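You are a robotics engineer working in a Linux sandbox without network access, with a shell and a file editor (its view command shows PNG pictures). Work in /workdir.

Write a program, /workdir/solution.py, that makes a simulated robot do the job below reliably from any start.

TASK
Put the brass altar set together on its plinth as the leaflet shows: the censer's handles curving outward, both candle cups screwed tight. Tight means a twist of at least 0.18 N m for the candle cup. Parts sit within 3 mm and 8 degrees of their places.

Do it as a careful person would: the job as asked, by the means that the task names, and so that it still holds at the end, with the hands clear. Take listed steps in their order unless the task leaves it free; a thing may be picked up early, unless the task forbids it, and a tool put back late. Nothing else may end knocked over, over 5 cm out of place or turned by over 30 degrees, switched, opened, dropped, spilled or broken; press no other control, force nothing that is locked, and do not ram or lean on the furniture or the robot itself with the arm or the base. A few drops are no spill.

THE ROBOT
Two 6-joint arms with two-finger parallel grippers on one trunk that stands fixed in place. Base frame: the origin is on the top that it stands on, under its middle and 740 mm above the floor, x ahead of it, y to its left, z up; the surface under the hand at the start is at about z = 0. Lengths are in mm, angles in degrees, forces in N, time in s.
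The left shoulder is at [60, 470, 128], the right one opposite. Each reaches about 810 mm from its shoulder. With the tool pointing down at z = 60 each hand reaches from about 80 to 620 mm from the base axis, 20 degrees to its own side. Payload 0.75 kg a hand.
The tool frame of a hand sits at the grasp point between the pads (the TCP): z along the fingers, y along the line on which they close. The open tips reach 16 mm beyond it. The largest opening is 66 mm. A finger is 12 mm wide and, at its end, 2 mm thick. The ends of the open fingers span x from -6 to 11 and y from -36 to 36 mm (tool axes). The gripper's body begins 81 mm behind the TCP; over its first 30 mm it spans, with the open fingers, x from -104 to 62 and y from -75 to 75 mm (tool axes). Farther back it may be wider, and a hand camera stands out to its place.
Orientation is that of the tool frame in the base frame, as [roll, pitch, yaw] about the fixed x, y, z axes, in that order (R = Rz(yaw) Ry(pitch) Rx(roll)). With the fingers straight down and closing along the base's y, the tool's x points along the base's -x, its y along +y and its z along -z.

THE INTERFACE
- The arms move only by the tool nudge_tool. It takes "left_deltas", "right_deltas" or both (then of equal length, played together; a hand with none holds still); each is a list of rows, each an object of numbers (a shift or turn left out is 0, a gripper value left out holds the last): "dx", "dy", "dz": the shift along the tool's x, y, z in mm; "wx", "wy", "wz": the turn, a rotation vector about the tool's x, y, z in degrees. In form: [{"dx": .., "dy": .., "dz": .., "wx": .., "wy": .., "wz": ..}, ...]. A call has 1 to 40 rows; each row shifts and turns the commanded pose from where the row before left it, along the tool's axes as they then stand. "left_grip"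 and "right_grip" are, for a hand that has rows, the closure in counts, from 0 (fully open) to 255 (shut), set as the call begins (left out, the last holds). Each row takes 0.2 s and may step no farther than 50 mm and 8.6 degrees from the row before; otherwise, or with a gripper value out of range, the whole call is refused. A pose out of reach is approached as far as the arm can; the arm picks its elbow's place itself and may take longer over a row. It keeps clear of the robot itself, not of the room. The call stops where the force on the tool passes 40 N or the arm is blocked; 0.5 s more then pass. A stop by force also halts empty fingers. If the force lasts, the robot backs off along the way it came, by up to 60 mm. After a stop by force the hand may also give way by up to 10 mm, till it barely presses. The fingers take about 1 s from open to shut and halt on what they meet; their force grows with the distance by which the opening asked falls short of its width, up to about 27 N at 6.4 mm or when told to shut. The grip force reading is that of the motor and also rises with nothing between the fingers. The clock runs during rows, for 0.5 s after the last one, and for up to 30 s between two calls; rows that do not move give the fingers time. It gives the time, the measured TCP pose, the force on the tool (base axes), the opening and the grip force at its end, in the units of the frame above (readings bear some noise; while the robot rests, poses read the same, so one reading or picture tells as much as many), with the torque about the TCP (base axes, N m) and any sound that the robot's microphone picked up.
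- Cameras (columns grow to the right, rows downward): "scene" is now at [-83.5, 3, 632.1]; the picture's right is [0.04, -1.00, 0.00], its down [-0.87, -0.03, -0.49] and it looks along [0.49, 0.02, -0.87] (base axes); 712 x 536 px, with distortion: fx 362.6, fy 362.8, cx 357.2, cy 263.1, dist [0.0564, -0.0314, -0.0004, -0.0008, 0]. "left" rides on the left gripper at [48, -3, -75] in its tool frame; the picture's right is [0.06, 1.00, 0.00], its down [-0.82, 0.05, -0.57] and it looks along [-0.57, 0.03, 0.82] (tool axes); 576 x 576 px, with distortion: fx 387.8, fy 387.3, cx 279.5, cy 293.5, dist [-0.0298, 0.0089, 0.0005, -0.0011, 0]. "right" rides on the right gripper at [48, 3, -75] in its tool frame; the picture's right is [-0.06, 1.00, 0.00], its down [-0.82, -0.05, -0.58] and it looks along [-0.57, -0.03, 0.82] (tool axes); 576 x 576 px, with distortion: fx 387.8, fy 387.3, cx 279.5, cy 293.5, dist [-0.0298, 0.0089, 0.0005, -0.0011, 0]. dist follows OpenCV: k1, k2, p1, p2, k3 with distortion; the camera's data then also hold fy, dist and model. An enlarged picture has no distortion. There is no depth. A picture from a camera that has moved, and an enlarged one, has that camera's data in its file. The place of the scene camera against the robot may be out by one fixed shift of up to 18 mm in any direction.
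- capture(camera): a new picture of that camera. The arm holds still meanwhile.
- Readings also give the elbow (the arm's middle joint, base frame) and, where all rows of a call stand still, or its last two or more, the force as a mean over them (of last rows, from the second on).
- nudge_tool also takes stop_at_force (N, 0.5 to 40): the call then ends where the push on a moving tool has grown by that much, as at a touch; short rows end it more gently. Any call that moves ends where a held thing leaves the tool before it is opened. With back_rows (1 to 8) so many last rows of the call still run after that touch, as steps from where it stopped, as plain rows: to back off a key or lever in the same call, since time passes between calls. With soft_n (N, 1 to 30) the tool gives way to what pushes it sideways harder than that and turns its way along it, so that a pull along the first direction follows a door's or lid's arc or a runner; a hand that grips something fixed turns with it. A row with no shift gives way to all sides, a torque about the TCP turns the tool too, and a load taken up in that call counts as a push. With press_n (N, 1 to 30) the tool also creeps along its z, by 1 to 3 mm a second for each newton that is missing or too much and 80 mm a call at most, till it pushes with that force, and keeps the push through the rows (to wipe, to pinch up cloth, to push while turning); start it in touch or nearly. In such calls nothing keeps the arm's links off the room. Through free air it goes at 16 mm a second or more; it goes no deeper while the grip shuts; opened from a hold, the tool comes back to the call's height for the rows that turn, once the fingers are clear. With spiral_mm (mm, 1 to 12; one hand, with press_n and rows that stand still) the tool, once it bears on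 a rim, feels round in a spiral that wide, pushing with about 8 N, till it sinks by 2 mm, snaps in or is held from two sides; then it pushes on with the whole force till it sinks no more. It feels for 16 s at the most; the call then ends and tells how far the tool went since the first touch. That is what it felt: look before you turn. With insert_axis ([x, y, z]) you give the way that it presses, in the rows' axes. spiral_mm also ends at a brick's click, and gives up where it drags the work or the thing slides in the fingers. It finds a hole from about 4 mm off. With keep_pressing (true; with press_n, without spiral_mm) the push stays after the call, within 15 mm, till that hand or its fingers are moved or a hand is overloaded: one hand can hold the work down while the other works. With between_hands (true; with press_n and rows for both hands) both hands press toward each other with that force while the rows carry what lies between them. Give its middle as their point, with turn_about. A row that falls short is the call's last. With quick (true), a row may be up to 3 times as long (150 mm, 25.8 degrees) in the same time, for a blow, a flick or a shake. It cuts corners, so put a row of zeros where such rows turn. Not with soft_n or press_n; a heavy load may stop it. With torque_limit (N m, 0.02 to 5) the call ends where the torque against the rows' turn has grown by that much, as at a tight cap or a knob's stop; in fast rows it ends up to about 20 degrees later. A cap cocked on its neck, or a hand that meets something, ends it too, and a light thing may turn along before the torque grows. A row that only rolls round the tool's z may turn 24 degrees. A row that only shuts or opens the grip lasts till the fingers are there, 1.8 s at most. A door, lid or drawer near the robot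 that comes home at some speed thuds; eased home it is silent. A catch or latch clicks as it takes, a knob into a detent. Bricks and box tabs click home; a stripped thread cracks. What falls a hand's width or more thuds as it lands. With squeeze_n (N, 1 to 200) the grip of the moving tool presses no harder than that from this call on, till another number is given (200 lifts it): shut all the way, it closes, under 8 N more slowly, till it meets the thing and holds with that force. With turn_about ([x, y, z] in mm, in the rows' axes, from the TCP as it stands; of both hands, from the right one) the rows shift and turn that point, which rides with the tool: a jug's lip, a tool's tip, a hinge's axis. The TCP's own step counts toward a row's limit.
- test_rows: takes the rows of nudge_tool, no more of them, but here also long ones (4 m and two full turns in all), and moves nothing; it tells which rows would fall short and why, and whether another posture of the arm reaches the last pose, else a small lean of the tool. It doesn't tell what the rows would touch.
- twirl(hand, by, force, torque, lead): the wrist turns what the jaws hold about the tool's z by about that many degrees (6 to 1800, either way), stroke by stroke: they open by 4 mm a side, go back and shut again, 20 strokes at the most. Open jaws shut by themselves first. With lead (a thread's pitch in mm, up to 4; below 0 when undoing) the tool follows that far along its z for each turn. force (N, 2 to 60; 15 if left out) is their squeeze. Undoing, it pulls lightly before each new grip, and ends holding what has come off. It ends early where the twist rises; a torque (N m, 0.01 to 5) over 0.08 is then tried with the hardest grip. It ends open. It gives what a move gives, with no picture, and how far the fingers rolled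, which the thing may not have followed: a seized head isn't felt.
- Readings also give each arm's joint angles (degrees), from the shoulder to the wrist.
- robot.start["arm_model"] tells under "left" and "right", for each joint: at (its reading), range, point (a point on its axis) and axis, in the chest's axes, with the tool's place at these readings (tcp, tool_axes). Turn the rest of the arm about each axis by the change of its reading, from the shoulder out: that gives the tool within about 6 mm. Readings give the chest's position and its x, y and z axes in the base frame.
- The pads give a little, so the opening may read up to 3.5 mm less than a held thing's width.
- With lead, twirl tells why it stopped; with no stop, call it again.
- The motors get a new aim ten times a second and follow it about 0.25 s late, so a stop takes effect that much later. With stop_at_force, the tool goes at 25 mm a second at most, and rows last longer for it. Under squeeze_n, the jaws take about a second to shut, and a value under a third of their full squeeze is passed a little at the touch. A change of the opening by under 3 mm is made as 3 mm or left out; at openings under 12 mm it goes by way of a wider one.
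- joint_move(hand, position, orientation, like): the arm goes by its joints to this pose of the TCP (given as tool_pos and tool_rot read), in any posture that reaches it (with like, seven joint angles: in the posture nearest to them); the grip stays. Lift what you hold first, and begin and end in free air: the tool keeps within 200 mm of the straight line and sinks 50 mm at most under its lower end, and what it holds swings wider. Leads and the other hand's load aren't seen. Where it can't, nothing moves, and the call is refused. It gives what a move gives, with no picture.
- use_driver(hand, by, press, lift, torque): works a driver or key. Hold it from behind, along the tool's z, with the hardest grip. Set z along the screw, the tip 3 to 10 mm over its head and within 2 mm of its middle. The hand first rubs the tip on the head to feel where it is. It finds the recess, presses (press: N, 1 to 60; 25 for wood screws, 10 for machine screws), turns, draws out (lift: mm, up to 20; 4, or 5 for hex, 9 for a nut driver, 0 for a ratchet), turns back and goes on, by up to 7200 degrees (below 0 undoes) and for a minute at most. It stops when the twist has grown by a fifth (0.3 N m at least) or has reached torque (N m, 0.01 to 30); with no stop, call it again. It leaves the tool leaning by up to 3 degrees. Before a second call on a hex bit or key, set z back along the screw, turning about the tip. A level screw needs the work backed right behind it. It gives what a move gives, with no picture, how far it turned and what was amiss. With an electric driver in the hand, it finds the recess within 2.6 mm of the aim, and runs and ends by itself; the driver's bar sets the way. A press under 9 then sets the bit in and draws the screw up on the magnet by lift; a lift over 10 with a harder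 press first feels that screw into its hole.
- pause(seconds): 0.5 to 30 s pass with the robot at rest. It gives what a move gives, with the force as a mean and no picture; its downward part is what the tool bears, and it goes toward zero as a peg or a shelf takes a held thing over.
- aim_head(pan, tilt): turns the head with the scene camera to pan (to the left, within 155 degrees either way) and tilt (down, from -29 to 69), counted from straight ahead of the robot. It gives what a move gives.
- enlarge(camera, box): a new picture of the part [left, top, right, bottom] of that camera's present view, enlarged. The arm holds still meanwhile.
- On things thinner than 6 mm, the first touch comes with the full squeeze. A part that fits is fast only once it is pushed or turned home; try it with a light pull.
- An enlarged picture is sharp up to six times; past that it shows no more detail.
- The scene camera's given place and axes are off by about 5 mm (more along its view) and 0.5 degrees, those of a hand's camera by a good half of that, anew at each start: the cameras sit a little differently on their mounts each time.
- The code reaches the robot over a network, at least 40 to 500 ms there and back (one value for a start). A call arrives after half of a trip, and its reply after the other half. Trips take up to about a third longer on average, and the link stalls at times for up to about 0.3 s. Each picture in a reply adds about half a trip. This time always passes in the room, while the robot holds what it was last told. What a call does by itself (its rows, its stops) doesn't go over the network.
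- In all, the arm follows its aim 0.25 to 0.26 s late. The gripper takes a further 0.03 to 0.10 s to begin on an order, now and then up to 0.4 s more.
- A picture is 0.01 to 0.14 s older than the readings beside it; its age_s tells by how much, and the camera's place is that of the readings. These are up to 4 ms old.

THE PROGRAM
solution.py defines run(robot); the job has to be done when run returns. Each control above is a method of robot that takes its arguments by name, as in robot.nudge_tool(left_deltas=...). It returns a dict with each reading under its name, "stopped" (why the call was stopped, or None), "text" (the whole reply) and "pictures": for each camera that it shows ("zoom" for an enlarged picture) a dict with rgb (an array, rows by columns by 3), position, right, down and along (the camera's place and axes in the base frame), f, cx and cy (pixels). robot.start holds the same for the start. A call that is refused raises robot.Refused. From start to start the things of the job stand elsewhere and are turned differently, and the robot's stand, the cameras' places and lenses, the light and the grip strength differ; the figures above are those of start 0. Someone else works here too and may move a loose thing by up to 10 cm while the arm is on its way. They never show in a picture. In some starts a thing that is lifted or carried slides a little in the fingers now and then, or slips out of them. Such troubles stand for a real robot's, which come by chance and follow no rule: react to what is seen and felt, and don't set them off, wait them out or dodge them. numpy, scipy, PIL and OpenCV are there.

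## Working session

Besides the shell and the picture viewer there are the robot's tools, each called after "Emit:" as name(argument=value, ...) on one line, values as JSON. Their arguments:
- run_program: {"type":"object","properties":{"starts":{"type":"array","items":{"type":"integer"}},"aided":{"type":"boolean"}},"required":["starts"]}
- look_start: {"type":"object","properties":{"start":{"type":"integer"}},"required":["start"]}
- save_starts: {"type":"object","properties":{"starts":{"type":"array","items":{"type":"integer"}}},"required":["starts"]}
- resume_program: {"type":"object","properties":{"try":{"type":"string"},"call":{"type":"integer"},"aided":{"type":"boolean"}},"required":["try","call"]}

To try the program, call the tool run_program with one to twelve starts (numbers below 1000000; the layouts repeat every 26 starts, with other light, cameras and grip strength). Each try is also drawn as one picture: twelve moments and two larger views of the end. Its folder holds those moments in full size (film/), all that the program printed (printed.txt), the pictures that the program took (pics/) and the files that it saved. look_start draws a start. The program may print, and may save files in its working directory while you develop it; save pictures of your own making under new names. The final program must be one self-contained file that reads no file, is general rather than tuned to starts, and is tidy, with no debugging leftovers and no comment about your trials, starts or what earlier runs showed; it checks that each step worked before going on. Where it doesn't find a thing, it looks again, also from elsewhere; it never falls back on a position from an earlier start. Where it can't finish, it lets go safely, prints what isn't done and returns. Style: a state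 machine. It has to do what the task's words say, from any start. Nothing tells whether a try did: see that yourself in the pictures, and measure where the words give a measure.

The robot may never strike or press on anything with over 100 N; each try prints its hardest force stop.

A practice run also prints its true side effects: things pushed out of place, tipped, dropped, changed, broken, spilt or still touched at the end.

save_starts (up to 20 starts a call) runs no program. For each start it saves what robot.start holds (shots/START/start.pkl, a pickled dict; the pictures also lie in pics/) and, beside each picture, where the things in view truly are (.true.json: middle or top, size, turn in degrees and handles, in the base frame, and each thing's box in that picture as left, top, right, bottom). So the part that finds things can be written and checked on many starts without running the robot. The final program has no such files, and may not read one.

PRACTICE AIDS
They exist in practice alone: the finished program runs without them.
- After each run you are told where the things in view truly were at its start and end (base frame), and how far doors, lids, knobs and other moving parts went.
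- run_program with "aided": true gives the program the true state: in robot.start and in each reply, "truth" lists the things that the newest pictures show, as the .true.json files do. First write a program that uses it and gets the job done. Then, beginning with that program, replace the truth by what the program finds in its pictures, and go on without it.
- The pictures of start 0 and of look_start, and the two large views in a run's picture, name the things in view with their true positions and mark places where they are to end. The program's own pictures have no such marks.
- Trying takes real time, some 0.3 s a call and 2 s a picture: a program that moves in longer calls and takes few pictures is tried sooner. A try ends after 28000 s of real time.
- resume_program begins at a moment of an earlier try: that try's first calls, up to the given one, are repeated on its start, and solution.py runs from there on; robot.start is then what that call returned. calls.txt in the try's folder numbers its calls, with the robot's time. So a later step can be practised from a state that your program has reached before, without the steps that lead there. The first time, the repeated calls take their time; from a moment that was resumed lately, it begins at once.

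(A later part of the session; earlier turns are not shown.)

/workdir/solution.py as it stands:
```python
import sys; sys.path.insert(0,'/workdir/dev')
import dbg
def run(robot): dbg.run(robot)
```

Emit:
run_program(starts=[58,59,60,61,62,64,65,66])

```text
start 58: the program ran to its end; ended at 1766 s after 1173 calls; force stops 0; side effects: none; picture: runs/020_start58/film.png
truly, at the start (base frame, mm): altar plinth middle [344.0, 121.0, 15.0], turned -94.0 degrees; censer stand middle [211.0, 198.0, 19.0], turned 179.0 degrees; censer bowl middle [138.0, -41.0, 36.0], turned -81.0 degrees; censer lid middle [398.0, 489.0, 31.0], turned 55.0 degrees; censer handle middle [263.0, -219.0, 6.0], turned -71.0 degrees; candlestick foot middle [267.0, 370.0, 55.0], turned 34.0 degrees; candlestick stem middle [135.0, 175.0, 28.0], turned -124.0 degrees; drip dish middle [29.0, 321.0, 8.0], turned -45.0 degrees; censer handle middle [361.0, -116.0, 6.0], turned -78.0 degrees; candlestick foot middle [498.0, -177.0, 55.0], turned 18.0 degrees; candlestick stem middle [83.0, -161.0, 28.0], turned -138.0 degrees; drip dish middle [237.0, -349.0, 8.0], turned -19.0 degrees; candle cup middle [234.0, 51.0, 13.0], turned 52.0 degrees; candle cup middle [274.0, -134.0, 13.0], turned 46.0 degrees; handle block middle [400.0, -169.0, 12.0], turned -74.0 degrees; altar set leaflet middle [567.0, 155.0, 133.0], turned -92.0 degrees
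truly, at the end (base frame, mm): altar plinth middle [344.0, 121.0, 15.0], turned -94.0 degrees; censer stand middle [344.0, 121.0, 43.0], turned 86.0 degrees; censer bowl middle [343.0, 122.0, 86.0], turned -94.0 degrees; censer lid middle [343.0, 122.0, 146.0], turned -94.0 degrees; censer handle middle [339.0, 51.0, 122.0], turned -94.0 degrees; candlestick foot middle [354.0, 256.0, 79.0], turned 84.0 degrees; candlestick stem middle [354.0, 256.0, 86.0], turned 123.0 degrees; drip dish middle [354.0, 256.0, 122.0], turned 89.0 degrees; censer handle middle [347.0, 192.0, 122.0], turned 86.0 degrees; candlestick foot middle [334.0, -13.0, 79.0], turned -6.0 degrees; candlestick stem middle [335.0, -14.0, 86.0], turned -148.0 degrees; drip dish middle [335.0, -14.0, 122.0], turned -50.0 degrees; candle cup middle [354.0, 256.0, 140.0], turned -139.0 degrees; candle cup middle [334.0, -13.0, 140.0], turned -93.0 degrees; handle block middle [400.0, -169.0, 12.0], turned -74.0 degrees
225:reach; 297:set_down; !503:grasp:the hand does not get to the drip dish; !582:align:the candlestick foot is not where it should be; tw16/22/26/26; tw19/30/34; tw19/24/27/28; tw8/0/22/36
The altar set is together.

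start 59: the program ran to its end; ended at 1668 s after 1214 calls; force stops 7, the hardest at 40 N; side effects: none; picture: runs/020_start59/film.png
truly, at the start (base frame, mm): altar plinth middle [292.0, 133.0, 15.0], turned -83.0 degrees; censer stand middle [92.0, 171.0, 19.0], turned 62.0 degrees; censer bowl middle [117.0, -227.0, 36.0], turned -100.0 degrees; censer lid middle [461.0, 415.0, 31.0], turned -146.0 degrees; censer handle middle [417.0, -124.0, 6.0], turned -14.0 degrees; candlestick foot middle [306.0, 458.0, 55.0], turned 164.0 degrees; candlestick stem middle [135.0, 268.0, 28.0], turned -77.0 degrees; drip dish middle [-16.0, 269.0, 8.0], turned -87.0 degrees; censer handle middle [159.0, -36.0, 6.0], turned 25.0 degrees; candlestick foot middle [274.0, -158.0, 55.0], turned -49.0 degrees; candlestick stem middle [564.0, -226.0, 28.0], turned 151.0 degrees; drip dish middle [448.0, -224.0, 8.0], turned 179.0 degrees; candle cup middle [205.0, 416.0, 13.0], turned -130.0 degrees; candle cup middle [102.0, -107.0, 13.0], turned -40.0 degrees; handle block middle [365.0, -180.0, 12.0], turned -90.0 degrees; altar set leaflet middle [549.0, 100.0, 133.0], turned -90.0 degrees
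truly, at the end (base frame, mm): altar plinth middle [293.0, 133.0, 15.0], turned -83.0 degrees; censer stand middle [293.0, 133.0, 43.0], turned 97.0 degrees; censer bowl middle [293.0, 133.0, 86.0], turned -84.0 degrees; censer lid middle [293.0, 132.0, 146.0], turned 96.0 degrees; censer handle middle [301.0, 63.0, 122.0], turned -84.0 degrees; candlestick foot middle [278.0, 267.0, 79.0], turned 6.0 degrees; candlestick stem middle [277.0, 266.0, 86.0], turned -58.0 degrees; drip dish middle [278.0, 266.0, 122.0], turned -82.0 degrees; censer handle middle [285.0, 203.0, 122.0], turned 96.0 degrees; candlestick foot middle [309.0, -2.0, 79.0], turned -85.0 degrees; candlestick stem middle [309.0, -2.0, 86.0], turned -171.0 degrees; drip dish middle [308.0, -1.0, 122.0], turned 126.0 degrees; candle cup middle [277.0, 267.0, 140.0], turned -134.0 degrees; candle cup middle [309.0, -2.0, 140.0], turned 26.0 degrees; handle block middle [365.0, -180.0, 12.0], turned -90.0 degrees
!178:carry:the left arm was stopped: stopped in row 4 (left hand): the force on t; !182:survey:the left arm was stopped: stopped in row 6 (left hand): the force on t; !186:survey:the left arm was stopped: stopped in row 4 (left hand): the force on t; !190:survey:the left arm was stopped: stopped in row 4 (left hand): the force on t; !194:survey:the left arm was stopped: stopped in row 5 (left hand): the force on t; !198:survey:the left arm was stopped: stopped in row 5 (left hand): the force on t; !202:survey:the left arm was stopped: stopped in row 5 (left hand): the force on t; !333:hand_over:the right arm was stopped: stopped in row 6 (right hand): the held thi; !586:grasp:the left arm was stopped: stopped in row 6 (left hand): the held thing; !619:align:the candlestick foot is not where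 it should be; tw16/19/17/34; tw32; tw19/25/33; tw32
The altar set is together.

start 60: the program ran to its end; ended at 2125 s after 1281 calls; force stops 0; side effects: none; picture: runs/020_start60/film.png
truly, at the start (base frame, mm): altar plinth middle [423.0, 119.0, 15.0], turned 89.0 degrees; censer stand middle [272.0, 91.0, 19.0], turned -49.0 degrees; censer bowl middle [259.0, -77.0, 36.0], turned -9.0 degrees; censer lid middle [526.0, 432.0, 31.0], turned 139.0 degrees; censer handle middle [302.0, -199.0, 6.0], turned -10.0 degrees; candlestick foot middle [395.0, 364.0, 55.0], turned -11.0 degrees; candlestick stem middle [184.0, 374.0, 28.0], turned 66.0 degrees; drip dish middle [302.0, 458.0, 8.0], turned -146.0 degrees; censer handle middle [201.0, -183.0, 6.0], turned 27.0 degrees; candlestick foot middle [385.0, -186.0, 55.0], turned 104.0 degrees; candlestick stem middle [418.0, -298.0, 28.0], turned 136.0 degrees; drip dish middle [548.0, -261.0, 8.0], turned 27.0 degrees; candle cup middle [312.0, 277.0, 13.0], turned -32.0 degrees; candle cup middle [137.0, -199.0, 13.0], turned -91.0 degrees; handle block middle [465.0, -180.0, 12.0], turned -90.0 degrees; altar set leaflet middle [613.0, 82.0, 133.0], turned -89.0 degrees
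truly, at the end (base frame, mm): altar plinth middle [424.0, 118.0, 15.0], turned 89.0 degrees; censer stand middle [423.0, 118.0, 43.0], turned 89.0 degrees; censer bowl middle [423.0, 119.0, 86.0], turned -90.0 degrees; censer lid middle [423.0, 119.0, 146.0], turned 90.0 degrees; censer handle middle [424.0, 48.0, 122.0], turned -90.0 degrees; candlestick foot middle [426.0, 253.0, 79.0], turned -2.0 degrees; candlestick stem middle [426.0, 254.0, 86.0], turned 155.0 degrees; drip dish middle [426.0, 254.0, 122.0], turned -122.0 degrees; censer handle middle [423.0, 189.0, 122.0], turned 90.0 degrees; candlestick foot middle [421.0, -17.0, 79.0], turned 88.0 degrees; candlestick stem middle [421.0, -17.0, 86.0], turned -149.0 degrees; drip dish middle [421.0, -17.0, 122.0], turned 114.0 degrees; candle cup middle [426.0, 253.0, 140.0], turned 171.0 degrees; candle cup middle [421.0, -17.0, 140.0], turned 165.0 degrees; handle block middle [465.0, -180.0, 12.0], turned -90.0 degrees
!131:carry:the left arm was stopped: stopped in row 5 (left hand): the held thing; !141:grasp:the left arm was stopped: stopped in row 6 (left hand): the held thing; tw18/21/24/32; tw25/18/27/38; tw12/20/29/35; tw24/10/10/17; tw17/22/25/26
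The altar set is together.

start 61: the program ran to its end; ended at 2128 s after 1290 calls; force stops 0; side effects: none; picture: runs/020_start61/film.png
truly, at the start (base frame, mm): altar plinth middle [456.0, 125.0, 15.0], turned -86.0 degrees; censer stand middle [318.0, 193.0, 19.0], turned 113.0 degrees; censer bowl middle [216.0, 50.0, 36.0], turned 72.0 degrees; censer lid middle [479.0, 466.0, 31.0], turned 109.0 degrees; censer handle middle [448.0, -281.0, 6.0], turned -114.0 degrees; candlestick foot middle [356.0, 546.0, 55.0], turned 165.0 degrees; candlestick stem middle [419.0, 375.0, 28.0], turned 97.0 degrees; drip dish middle [337.0, 440.0, 8.0], turned -119.0 degrees; censer handle middle [253.0, -228.0, 6.0], turned -98.0 degrees; candlestick foot middle [240.0, -84.0, 55.0], turned -139.0 degrees; candlestick stem middle [308.0, 1.0, 28.0], turned 61.0 degrees; drip dish middle [276.0, -303.0, 8.0], turned -174.0 degrees; candle cup middle [351.0, 287.0, 13.0], turned 9.0 degrees; candle cup middle [582.0, -312.0, 13.0], turned -30.0 degrees; handle block middle [465.0, -180.0, 12.0], turned -90.0 degrees
truly, at the end (base frame, mm): altar plinth middle [457.0, 126.0, 15.0], turned -86.0 degrees; censer stand middle [456.0, 126.0, 43.0], turned -86.0 degrees; censer bowl middle [456.0, 126.0, 86.0], turned -86.0 degrees; censer lid middle [456.0, 125.0, 146.0], turned 94.0 degrees; censer handle middle [461.0, 55.0, 122.0], turned -86.0 degrees; candlestick foot middle [448.0, 260.0, 79.0], turned 3.0 degrees; candlestick stem middle [466.0, -9.0, 86.0], turned 66.0 degrees; drip dish middle [447.0, 260.0, 122.0], turned -75.0 degrees; censer handle middle [451.0, 196.0, 122.0], turned 94.0 degrees; candlestick foot middle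 [466.0, -9.0, 79.0], turned -87.0 degrees; candlestick stem middle [448.0, 260.0, 86.0], turned -120.0 degrees; drip dish middle [466.0, -9.0, 122.0], turned 124.0 degrees; candle cup middle [448.0, 260.0, 140.0], turned 44.0 degrees; candle cup middle [466.0, -9.0, 140.0], turned -119.0 degrees; handle block middle [465.0, -180.0, 12.0], turned -90.0 degrees
441:reach; tw11/17/22/32; tw26/33; tw19/24/25/29; tw20/25/25/28
The altar set is together.

start 62: the program ran to its end; ended at 1907 s after 1220 calls; force stops 0; side effects: none; picture: runs/020_start62/film.png
truly, at the start (base frame, mm): altar plinth middle [425.0, 89.0, 15.0], turned -90.0 degrees; censer stand middle [274.0, 170.0, 19.0], turned 131.0 degrees; censer bowl middle [270.0, -4.0, 36.0], turned -180.0 degrees; censer lid middle [542.0, 453.0, 31.0], turned 9.0 degrees; censer handle middle [221.0, -213.0, 6.0], turned 27.0 degrees; candlestick foot middle [250.0, 537.0, 55.0], turned 117.0 degrees; candlestick stem middle [238.0, 347.0, 28.0], turned 62.0 degrees; drip dish middle [371.0, 406.0, 8.0], turned -178.0 degrees; censer handle middle [313.0, -140.0, 6.0], turned -82.0 degrees; candlestick foot middle [395.0, -284.0, 55.0], turned -96.0 degrees; candlestick stem middle [561.0, -296.0, 28.0], turned -57.0 degrees; drip dish middle [135.0, -102.0, 8.0], turned -5.0 degrees; candle cup middle [292.0, 383.0, 13.0], turned 71.0 degrees; candle cup middle [543.0, -236.0, 13.0], turned -128.0 degrees; handle block middle [465.0, -180.0, 12.0], turned -90.0 degrees
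truly, at the end (base frame, mm): altar plinth middle [425.0, 89.0, 15.0], turned -90.0 degrees; censer stand middle [425.0, 89.0, 43.0], turned -89.0 degrees; censer bowl middle [424.0, 89.0, 86.0], turned 91.0 degrees; censer lid middle [425.0, 90.0, 146.0], turned -89.0 degrees; censer handle middle [423.0, 160.0, 122.0], turned 91.0 degrees; candlestick foot middle [424.0, 224.0, 79.0], turned 89.0 degrees; candlestick stem middle [424.0, 224.0, 86.0], turned -53.0 degrees; drip dish middle [425.0, 224.0, 122.0], turned -162.0 degrees; censer handle middle [426.0, 19.0, 122.0], turned -89.0 degrees; candlestick foot middle [426.0, -46.0, 79.0], turned 179.0 degrees; candlestick stem middle [426.0, -45.0, 86.0], turned 5.0 degrees; drip dish middle [426.0, -45.0, 122.0], turned -143.0 degrees; candle cup middle [424.0, 224.0, 140.0], turned 44.0 degrees; candle cup middle [426.0, -46.0, 140.0], turned 176.0 degrees; handle block middle [465.0, -180.0, 12.0], turned -90.0 degrees
260:reach; tw21/24/24/37; tw0/-1/25/36; tw21/21/22/30; tw12/8/-4/33
The altar set is together.

start 64: the program ran to its end; ended at 2619 s after 1619 calls; force stops 0; side effects: none; picture: runs/020_start64/film.png
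truly, at the start (base frame, mm): altar plinth middle [454.0, 77.0, 15.0], turned -89.0 degrees; censer stand middle [168.0, 137.0, 19.0], turned 46.0 degrees; censer bowl middle [308.0, -335.0, 36.0], turned -55.0 degrees; censer lid middle [298.0, 242.0, 31.0], turned 40.0 degrees; censer handle middle [87.0, -100.0, 6.0], turned -140.0 degrees; candlestick foot middle [213.0, 477.0, 55.0], turned -109.0 degrees; candlestick stem middle [428.0, 379.0, 28.0], turned 148.0 degrees; drip dish middle [396.0, 505.0, 8.0], turned -41.0 degrees; censer handle middle [219.0, -103.0, 6.0], turned -155.0 degrees; candlestick foot middle [279.0, 8.0, 55.0], turned 71.0 degrees; candlestick stem middle [340.0, -151.0, 28.0], turned -60.0 degrees; drip dish middle [506.0, -298.0, 8.0], turned -45.0 degrees; candle cup middle [236.0, 406.0, 13.0], turned -167.0 degrees; candle cup middle [133.0, 15.0, 13.0], turned 62.0 degrees; handle block middle [465.0, -180.0, 12.0], turned -90.0 degrees
truly, at the end (base frame, mm): altar plinth middle [454.0, 77.0, 15.0], turned -89.0 degrees; censer stand middle [455.0, 77.0, 43.0], turned -90.0 degrees; censer bowl middle [455.0, 77.0, 86.0], turned 91.0 degrees; censer lid middle [456.0, 77.0, 146.0], turned 91.0 degrees; censer handle middle [454.0, 147.0, 122.0], turned 91.0 degrees; candlestick foot middle [456.0, -58.0, 79.0], turned -91.0 degrees; candlestick stem middle [453.0, 212.0, 86.0], turned 20.0 degrees; drip dish middle [453.0, 212.0, 122.0], turned -27.0 degrees; censer handle middle [456.0, 6.0, 122.0], turned -89.0 degrees; candlestick foot middle [453.0, 212.0, 79.0], turned -91.0 degrees; candlestick stem middle [455.0, -58.0, 86.0], turned 177.0 degrees; drip dish middle [455.0, -58.0, 122.0], turned 179.0 degrees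; candle cup middle [453.0, 212.0, 140.0], turned 38.0 degrees; candle cup middle [456.0, -58.0, 140.0], turned 139.0 degrees; handle block middle [465.0, -180.0, 12.0], turned -90.0 degrees
185:set_down; tw19/21/25/29; tw4/13/30/35; 974:insert; 1038:insert; 1132:insert; !1213:insert:the candle cup does not go in; tw16/21/29/29; tw22/27/28/29
The altar set is together.

start 65: the program ran to its end; ended at 690 s after 362 calls; force stops 0; side effects: none; picture: runs/020_start65/film.png
truly, at the start (base frame, mm): altar plinth middle [357.0, 159.0, 15.0], turned -93.0 degrees; censer stand middle [244.0, 242.0, 19.0], turned 101.0 degrees; censer bowl middle [204.0, 58.0, 36.0], turned 49.0 degrees; censer lid middle [497.0, 436.0, 31.0], turned 15.0 degrees; censer handle middle [410.0, -65.0, 6.0], turned -107.0 degrees; candlestick foot middle [247.0, 427.0, 55.0], turned -87.0 degrees; candlestick stem middle [464.0, 223.0, 28.0], turned -75.0 degrees; drip dish middle [81.0, 203.0, 8.0], turned 78.0 degrees; censer handle middle [301.0, -219.0, 6.0], turned 41.0 degrees; candlestick foot middle [435.0, -299.0, 55.0], turned 80.0 degrees; candlestick stem middle [310.0, -86.0, 28.0], turned -15.0 degrees; drip dish middle [124.0, -70.0, 8.0], turned -85.0 degrees; candle cup middle [154.0, 268.0, 13.0], turned 105.0 degrees; candle cup middle [26.0, -83.0, 13.0], turned -178.0 degrees; handle block middle [415.0, -130.0, 12.0], turned -90.0 degrees; altar set leaflet middle [602.0, 135.0, 133.0], turned -89.0 degrees
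truly, at the end (base frame, mm): altar plinth middle [357.0, 159.0, 15.0], turned -93.0 degrees; censer stand middle [357.0, 159.0, 43.0], turned -93.0 degrees; censer bowl middle [187.0, 137.0, 28.0], turned 20.0 degrees; censer lid middle [497.0, 436.0, 31.0], turned 15.0 degrees; censer handle middle [410.0, -65.0, 6.0], turned -107.0 degrees; candlestick foot middle [365.0, 294.0, 79.0], turned -93.0 degrees; candlestick stem middle [464.0, 223.0, 28.0], turned -75.0 degrees; drip dish middle [81.0, 203.0, 8.0], turned 78.0 degrees; censer handle middle [301.0, -219.0, 6.0], turned 41.0 degrees; candlestick foot middle [350.0, 25.0, 79.0], turned 87.0 degrees; candlestick stem middle [310.0, -86.0, 28.0], turned -15.0 degrees; drip dish middle [124.0, -70.0, 8.0], turned -85.0 degrees; candle cup middle [154.0, 268.0, 13.0], turned 105.0 degrees; candle cup middle [26.0, -83.0, 13.0], turned -178.0 degrees; handle block middle [415.0, -130.0, 12.0], turned -90.0 degrees
!178:carry:the left arm was stopped: stopped in row 7 (left hand): the held thing; 184:search; 190:search; 195:search; 200:search; 205:search; 213:search; 220:search; 227:search; 234:search; 241:search; 248:search; 255:search; 260:search; 265:search; 270:search; 275:search; 283:search; 290:search; 298:search; 306:search; 313:search; 320:search; 327:search; 332:search; 337:search; 342:search; 347:search; 355:search
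Not done: bowl, lid, first handle, second handle, first stem, second stem, first dish, second dish, first cup, second cup

start 66: the program ran to its end; ended at 1907 s after 1348 calls; force stops 0; side effects: none; picture: runs/020_start66/film.png
truly, at the start (base frame, mm): altar plinth middle [423.0, 97.0, 15.0], turned -91.0 degrees; censer stand middle [209.0, 219.0, 19.0], turned -96.0 degrees; censer bowl middle [261.0, -78.0, 36.0], turned -89.0 degrees; censer lid middle [455.0, 371.0, 31.0], turned 10.0 degrees; censer handle middle [369.0, -222.0, 6.0], turned 112.0 degrees; candlestick foot middle [299.0, 515.0, 55.0], turned 102.0 degrees; candlestick stem middle [341.0, 355.0, 28.0], turned 40.0 degrees; drip dish middle [570.0, 504.0, 8.0], turned 75.0 degrees; censer handle middle [127.0, -193.0, 6.0], turned 72.0 degrees; candlestick foot middle [592.0, -185.0, 55.0], turned -33.0 degrees; candlestick stem middle [188.0, 139.0, 28.0], turned 137.0 degrees; drip dish middle [473.0, -292.0, 8.0], turned -156.0 degrees; candle cup middle [145.0, 305.0, 13.0], turned 38.0 degrees; candle cup middle [229.0, 58.0, 13.0], turned 8.0 degrees; handle block middle [465.0, -180.0, 12.0], turned -90.0 degrees; altar set leaflet middle [652.0, 90.0, 133.0], turned -91.0 degrees
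truly, at the end (base frame, mm): altar plinth middle [423.0, 97.0, 15.0], turned -91.0 degrees; censer stand middle [423.0, 97.0, 43.0], turned 89.0 degrees; censer bowl middle [423.0, 96.0, 86.0], turned -91.0 degrees; censer lid middle [423.0, 97.0, 146.0], turned -91.0 degrees; censer handle middle [422.0, 26.0, 122.0], turned -91.0 degrees; candlestick foot middle [425.0, 232.0, 79.0], turned -2.0 degrees; candlestick stem middle [420.0, -37.0, 86.0], turned 11.0 degrees; drip dish middle [425.0, 232.0, 122.0], turned 116.0 degrees; censer handle middle [424.0, 167.0, 122.0], turned 89.0 degrees; candlestick foot middle [421.0, -38.0, 79.0], turned -2.0 degrees; candlestick stem middle [425.0, 232.0, 86.0], turned 71.0 degrees; drip dish middle [420.0, -37.0, 122.0], turned 86.0 degrees; candle cup middle [425.0, 232.0, 140.0], turned 55.0 degrees; candle cup middle [421.0, -38.0, 140.0], turned 141.0 degrees; handle block middle [465.0, -180.0, 12.0], turned -90.0 degrees
323:insert; 591:search; 597:search; tw17/21/23/31; tw29/42; tw12/20/25/36; tw0/-5/24/42
The altar set is together.
```

```bash
cd /workdir; sed -n '/^\[16[0-9] /,/^\[196 /p' runs/020_start65/trace.txt | cut -c1-200 | head -40; echo ------; sed -n '/^\[16[0-9] /,/^\[22[0-9] /p' runs/020_start59/trace.txt | cut -c1-170 | head -70
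```

```text
[164 303s 413r] choose 
[164 303s 413r] reach take:l0 seat:l0 bowl
   look 30 s1.8 bowl:99/100 
[169 311s 426r] grasp 
      push [-0.1 0.4 -2.8] miss [-0.4 -0.3 0.6] F [2.0 -1.4 4.0]
      push [0.4 0.3 -2.6] miss [-0.4 -0.3 0.0] F [0.1 -2.9 4.9]
      push [0.4 0.3 -2.0] miss [-0.1 -0.1 0.0] F [1.0 -2.9 5.3]
      push [0.1 0.1 -2.0] miss [0.4 0.0 -0.5] F [0.3 -3.3 4.1]
      shut 55.7 of 56 force 30.0
   look 31 s0.4 bowl:100 
[178 327s 441r] decide 
[178 327s 441r] carry seat:l0 bowl
Trouble in 'carry': the left arm was stopped: stopped in row 7 (left hand): the held thing left the tool; the commanded pose is now the measured one
[179 330s 444r] recover 
   forget bowl [204.8 55.7 134.3]
[179 330s 445r] survey 
   look 32 s1.3 plinth:82 foot:51 foot:58 stand:93 
   found bowl q0.69 [188.9 134.1 28.1] tilt 90
[184 342s 459r] choose 
   forget bowl [188.9 134.1 28.1]
[184 342s 459r] search 
   forget lid [500.6 436.4 30.3]
   found bowl q0.63 [188.3 133.7 28.1] tilt 90
   found lid q0.83 [500.2 434.5 30.2] tilt 0
[188 346s 470r] survey 
   look 33 s0.9 plinth:85 foot:53 foot:62 stand:86 
[190 352s 475r] choose 
   forget bowl [188.4 133.7 28.1]
[190 352s 475r] search 
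   found bowl q0.57 [189.8 135.3 27.8] tilt 90
[193 355s 482r] survey 
   look 34 s0.8 plinth:81 foot:53 foot:65 stand:73 
[195 359s 487r] choose 
   forget bowl [189.8 135.3 27.8]
[195 359s 488r] search 
   found bowl q0.68 [188.7 134.9 28.0] tilt 89
[198 362s 493r] survey 
   look 35 s0.4 plinth:84 foot:55 foot:60 stand:80 
[200 365s 497r] choose 
   forget bowl [188.7 134.9 28.0]
------
[162 230s 343r] choose 
[162 230s 343r] reach take:l40 seat:l40 bowl
   look 30 s1.3 bowl:98/99 
[167 241s 357r] grasp 
      push [1.1 -1.8 -2.5] miss [-1.0 0.4 0.4] F [-5.4 24.3 -1.3]
      push [0.8 -1.7 -1.9] miss [0.8 0.0 1.3] F [-4.6 24.6 -0.4]
      push [-1.0 -1.3 -2.8] miss [0.3 -0.2 1.8] F [-3.9 24.8 -1.1]
      push [-0.5 -1.1 -3.4] miss [0.5 1.0 2.2] F [0.0 8.5 2.9]
      shut 55.7 of 56 force 32.8
   look 31 s0.7 bowl:91 
[178 254s 372r] decide 
[178 254s 372r] carry seat:l40 bowl
Trouble in 'carry': the left arm was stopped: stopped in row 4 (left hand): the force on the tool passed its limit at 40 N (the readings are from after the stop); the com
[179 256s 374r] recover 
      push [0.0 0.0 12.0] miss [-1.9 4.5 -9.4] F [-0.4 -0.7 -12.7]
   look 32 s0.2 bowl:100 
[182 259s 379r] survey 
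Trouble in 'survey': the left arm was stopped: stopped in row 6 (left hand): the force on the tool passed its limit at 40 N (the readings are from after the stop); the co
[183 261s 382r] recover 
      push [0.0 0.0 12.0] miss [-1.4 1.8 -3.5] F [-1.0 4.8 -11.5]
   look 33 s0.0 bowl:100 
[186 263s 387r] survey 
Trouble in 'survey': the left arm was stopped: stopped in row 4 (left hand): the force on the tool passed its limit at 40 N (the readings are from after the stop); the co
[187 265s 390r] recover 
      push [0.0 0.0 12.0] miss [-0.0 1.2 -2.8] F [-1.0 5.6 -12.4]
   look 34 s0.0 bowl:100 
[190 267s 395r] survey 
Trouble in 'survey': the left arm was stopped: stopped in row 4 (left hand): the force on the tool passed its limit at 40 N (the readings are from after the stop); the co
[191 269s 398r] recover 
      push [0.0 0.0 12.0] miss [-1.1 -1.0 4.4] F [-2.6 10.0 -11.5]
   look 35 s0.0 bowl:100 
[194 271s 403r] survey 
Trouble in 'survey': the left arm was stopped: stopped in row 5 (left hand): the force on the tool passed its limit at 40 N (the readings are from after the stop); the co
[195 273s 406r] recover 
      push [0.0 0.0 12.0] miss [0.0 2.8 -7.6] F [0.2 -1.3 -11.4]
   look 36 s0.0 bowl:100 
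[198 276s 410r] survey 
Trouble in 'survey': the left arm was stopped: stopped in row 5 (left hand): the force on the tool passed its limit at 40 N (the readings are from after the stop); the co
[199 277s 413r] recover 
      push [0.0 0.0 12.0] miss [-1.2 3.7 -10.4] F [0.3 -3.1 -12.4]
   look 37 s0.1 bowl:100 
[202 280s 418r] survey 
Trouble in 'survey': the left arm was stopped: stopped in row 5 (left hand): the force on the tool passed its limit at 40 N (the readings are from after the stop); the co
[203 282s 421r] recover 
      push [0.0 0.0 12.0] miss [0.2 1.5 -3.6] F [0.8 -8.6 -10.3]
   look 38 s0.0 bowl:100 
[206 284s 425r] survey 
   look 39 s1.8 plinth:78 foot:77 foot:56 stand:82 
   forget cup [105.2 -109.8 12.9]
   found cup q0.91 [127.4 -93.0 12.9] tilt 76
[211 295s 450r] choose 
[211 295s 450r] decide 
[211 295s 450r] carry seat:l39 bowl
[212 301s 457r] align 
   look 40 s3.1 bowl:97/90/100 plinth:-/89/88 foot:-/92/- foot:85/97/100 stand:-/87/- 
      offset [1.4 -0.3 19.1 -0.0 -0.6 -0.5]
[219 306s 471r] insert 
      push [-0.2 -0.1 -4.0] miss [0.3 -0.1 -2.2] F [1.6 0.0 2.3]
      push [-0.2 0.2 -4.0] miss [-0.5 0.5 -1.6] F [1.7 -1.6 1.8]
      push [0.5 -0.5 -4.0] miss [0.7 -0.6 0.2] F [1.7 1.6 7.4]
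   look 41 s2.0 bowl:99/89/100 plinth:-/88/95 foot:-/100/- foot:85/89/100 stand:-/89/- 
      offset [-0.6 -0.5 0.0 0.3 0.4 0.0]
[225 310s 483r] release 
```

View /workdir/runs/020_start65/film.png

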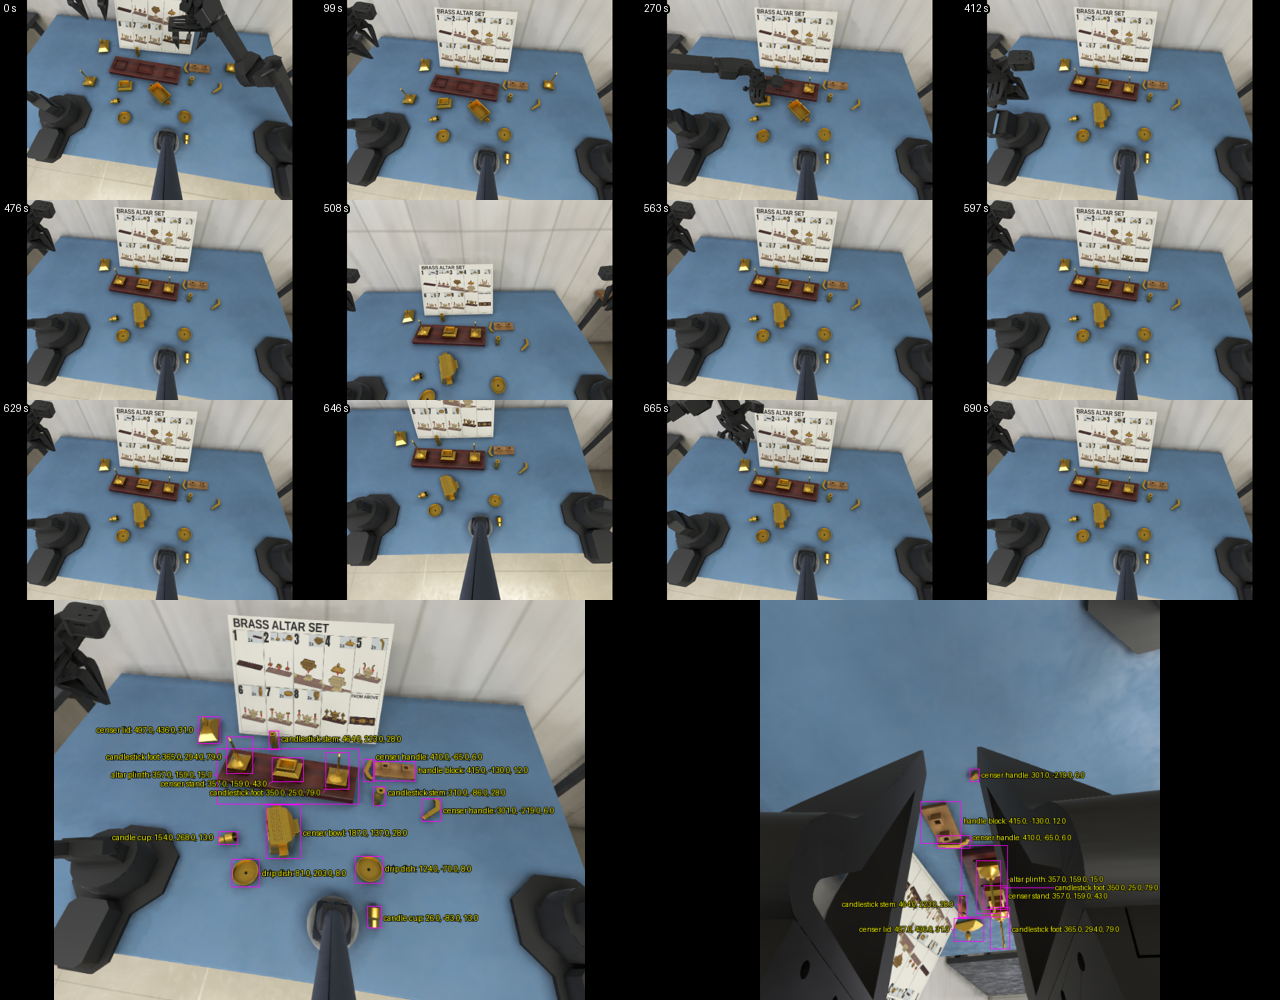

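```bash
cd /workdir; wc -l src/*.py; cat build.py
```

```text
   195 src/a_geometry.py
   197 src/b_shapes.py
   473 src/c_vision.py
   260 src/d_arm.py
   319 src/e_world.py
   329 src/f_planner.py
   474 src/g_machine.py
  2247 total
"""Joins src/*.py into solution.py."""
import glob,re
text=''.join(re.sub(r'^from [a-z]_\w+ import \*\n','',open(f).read(),flags=re.M) for f in sorted(glob.glob('/workdir/src/*.py')))
open('/workdir/solution.py','w').write(text); compile(text,'solution.py','exec'); print(len(text.splitlines()),'lines')
```

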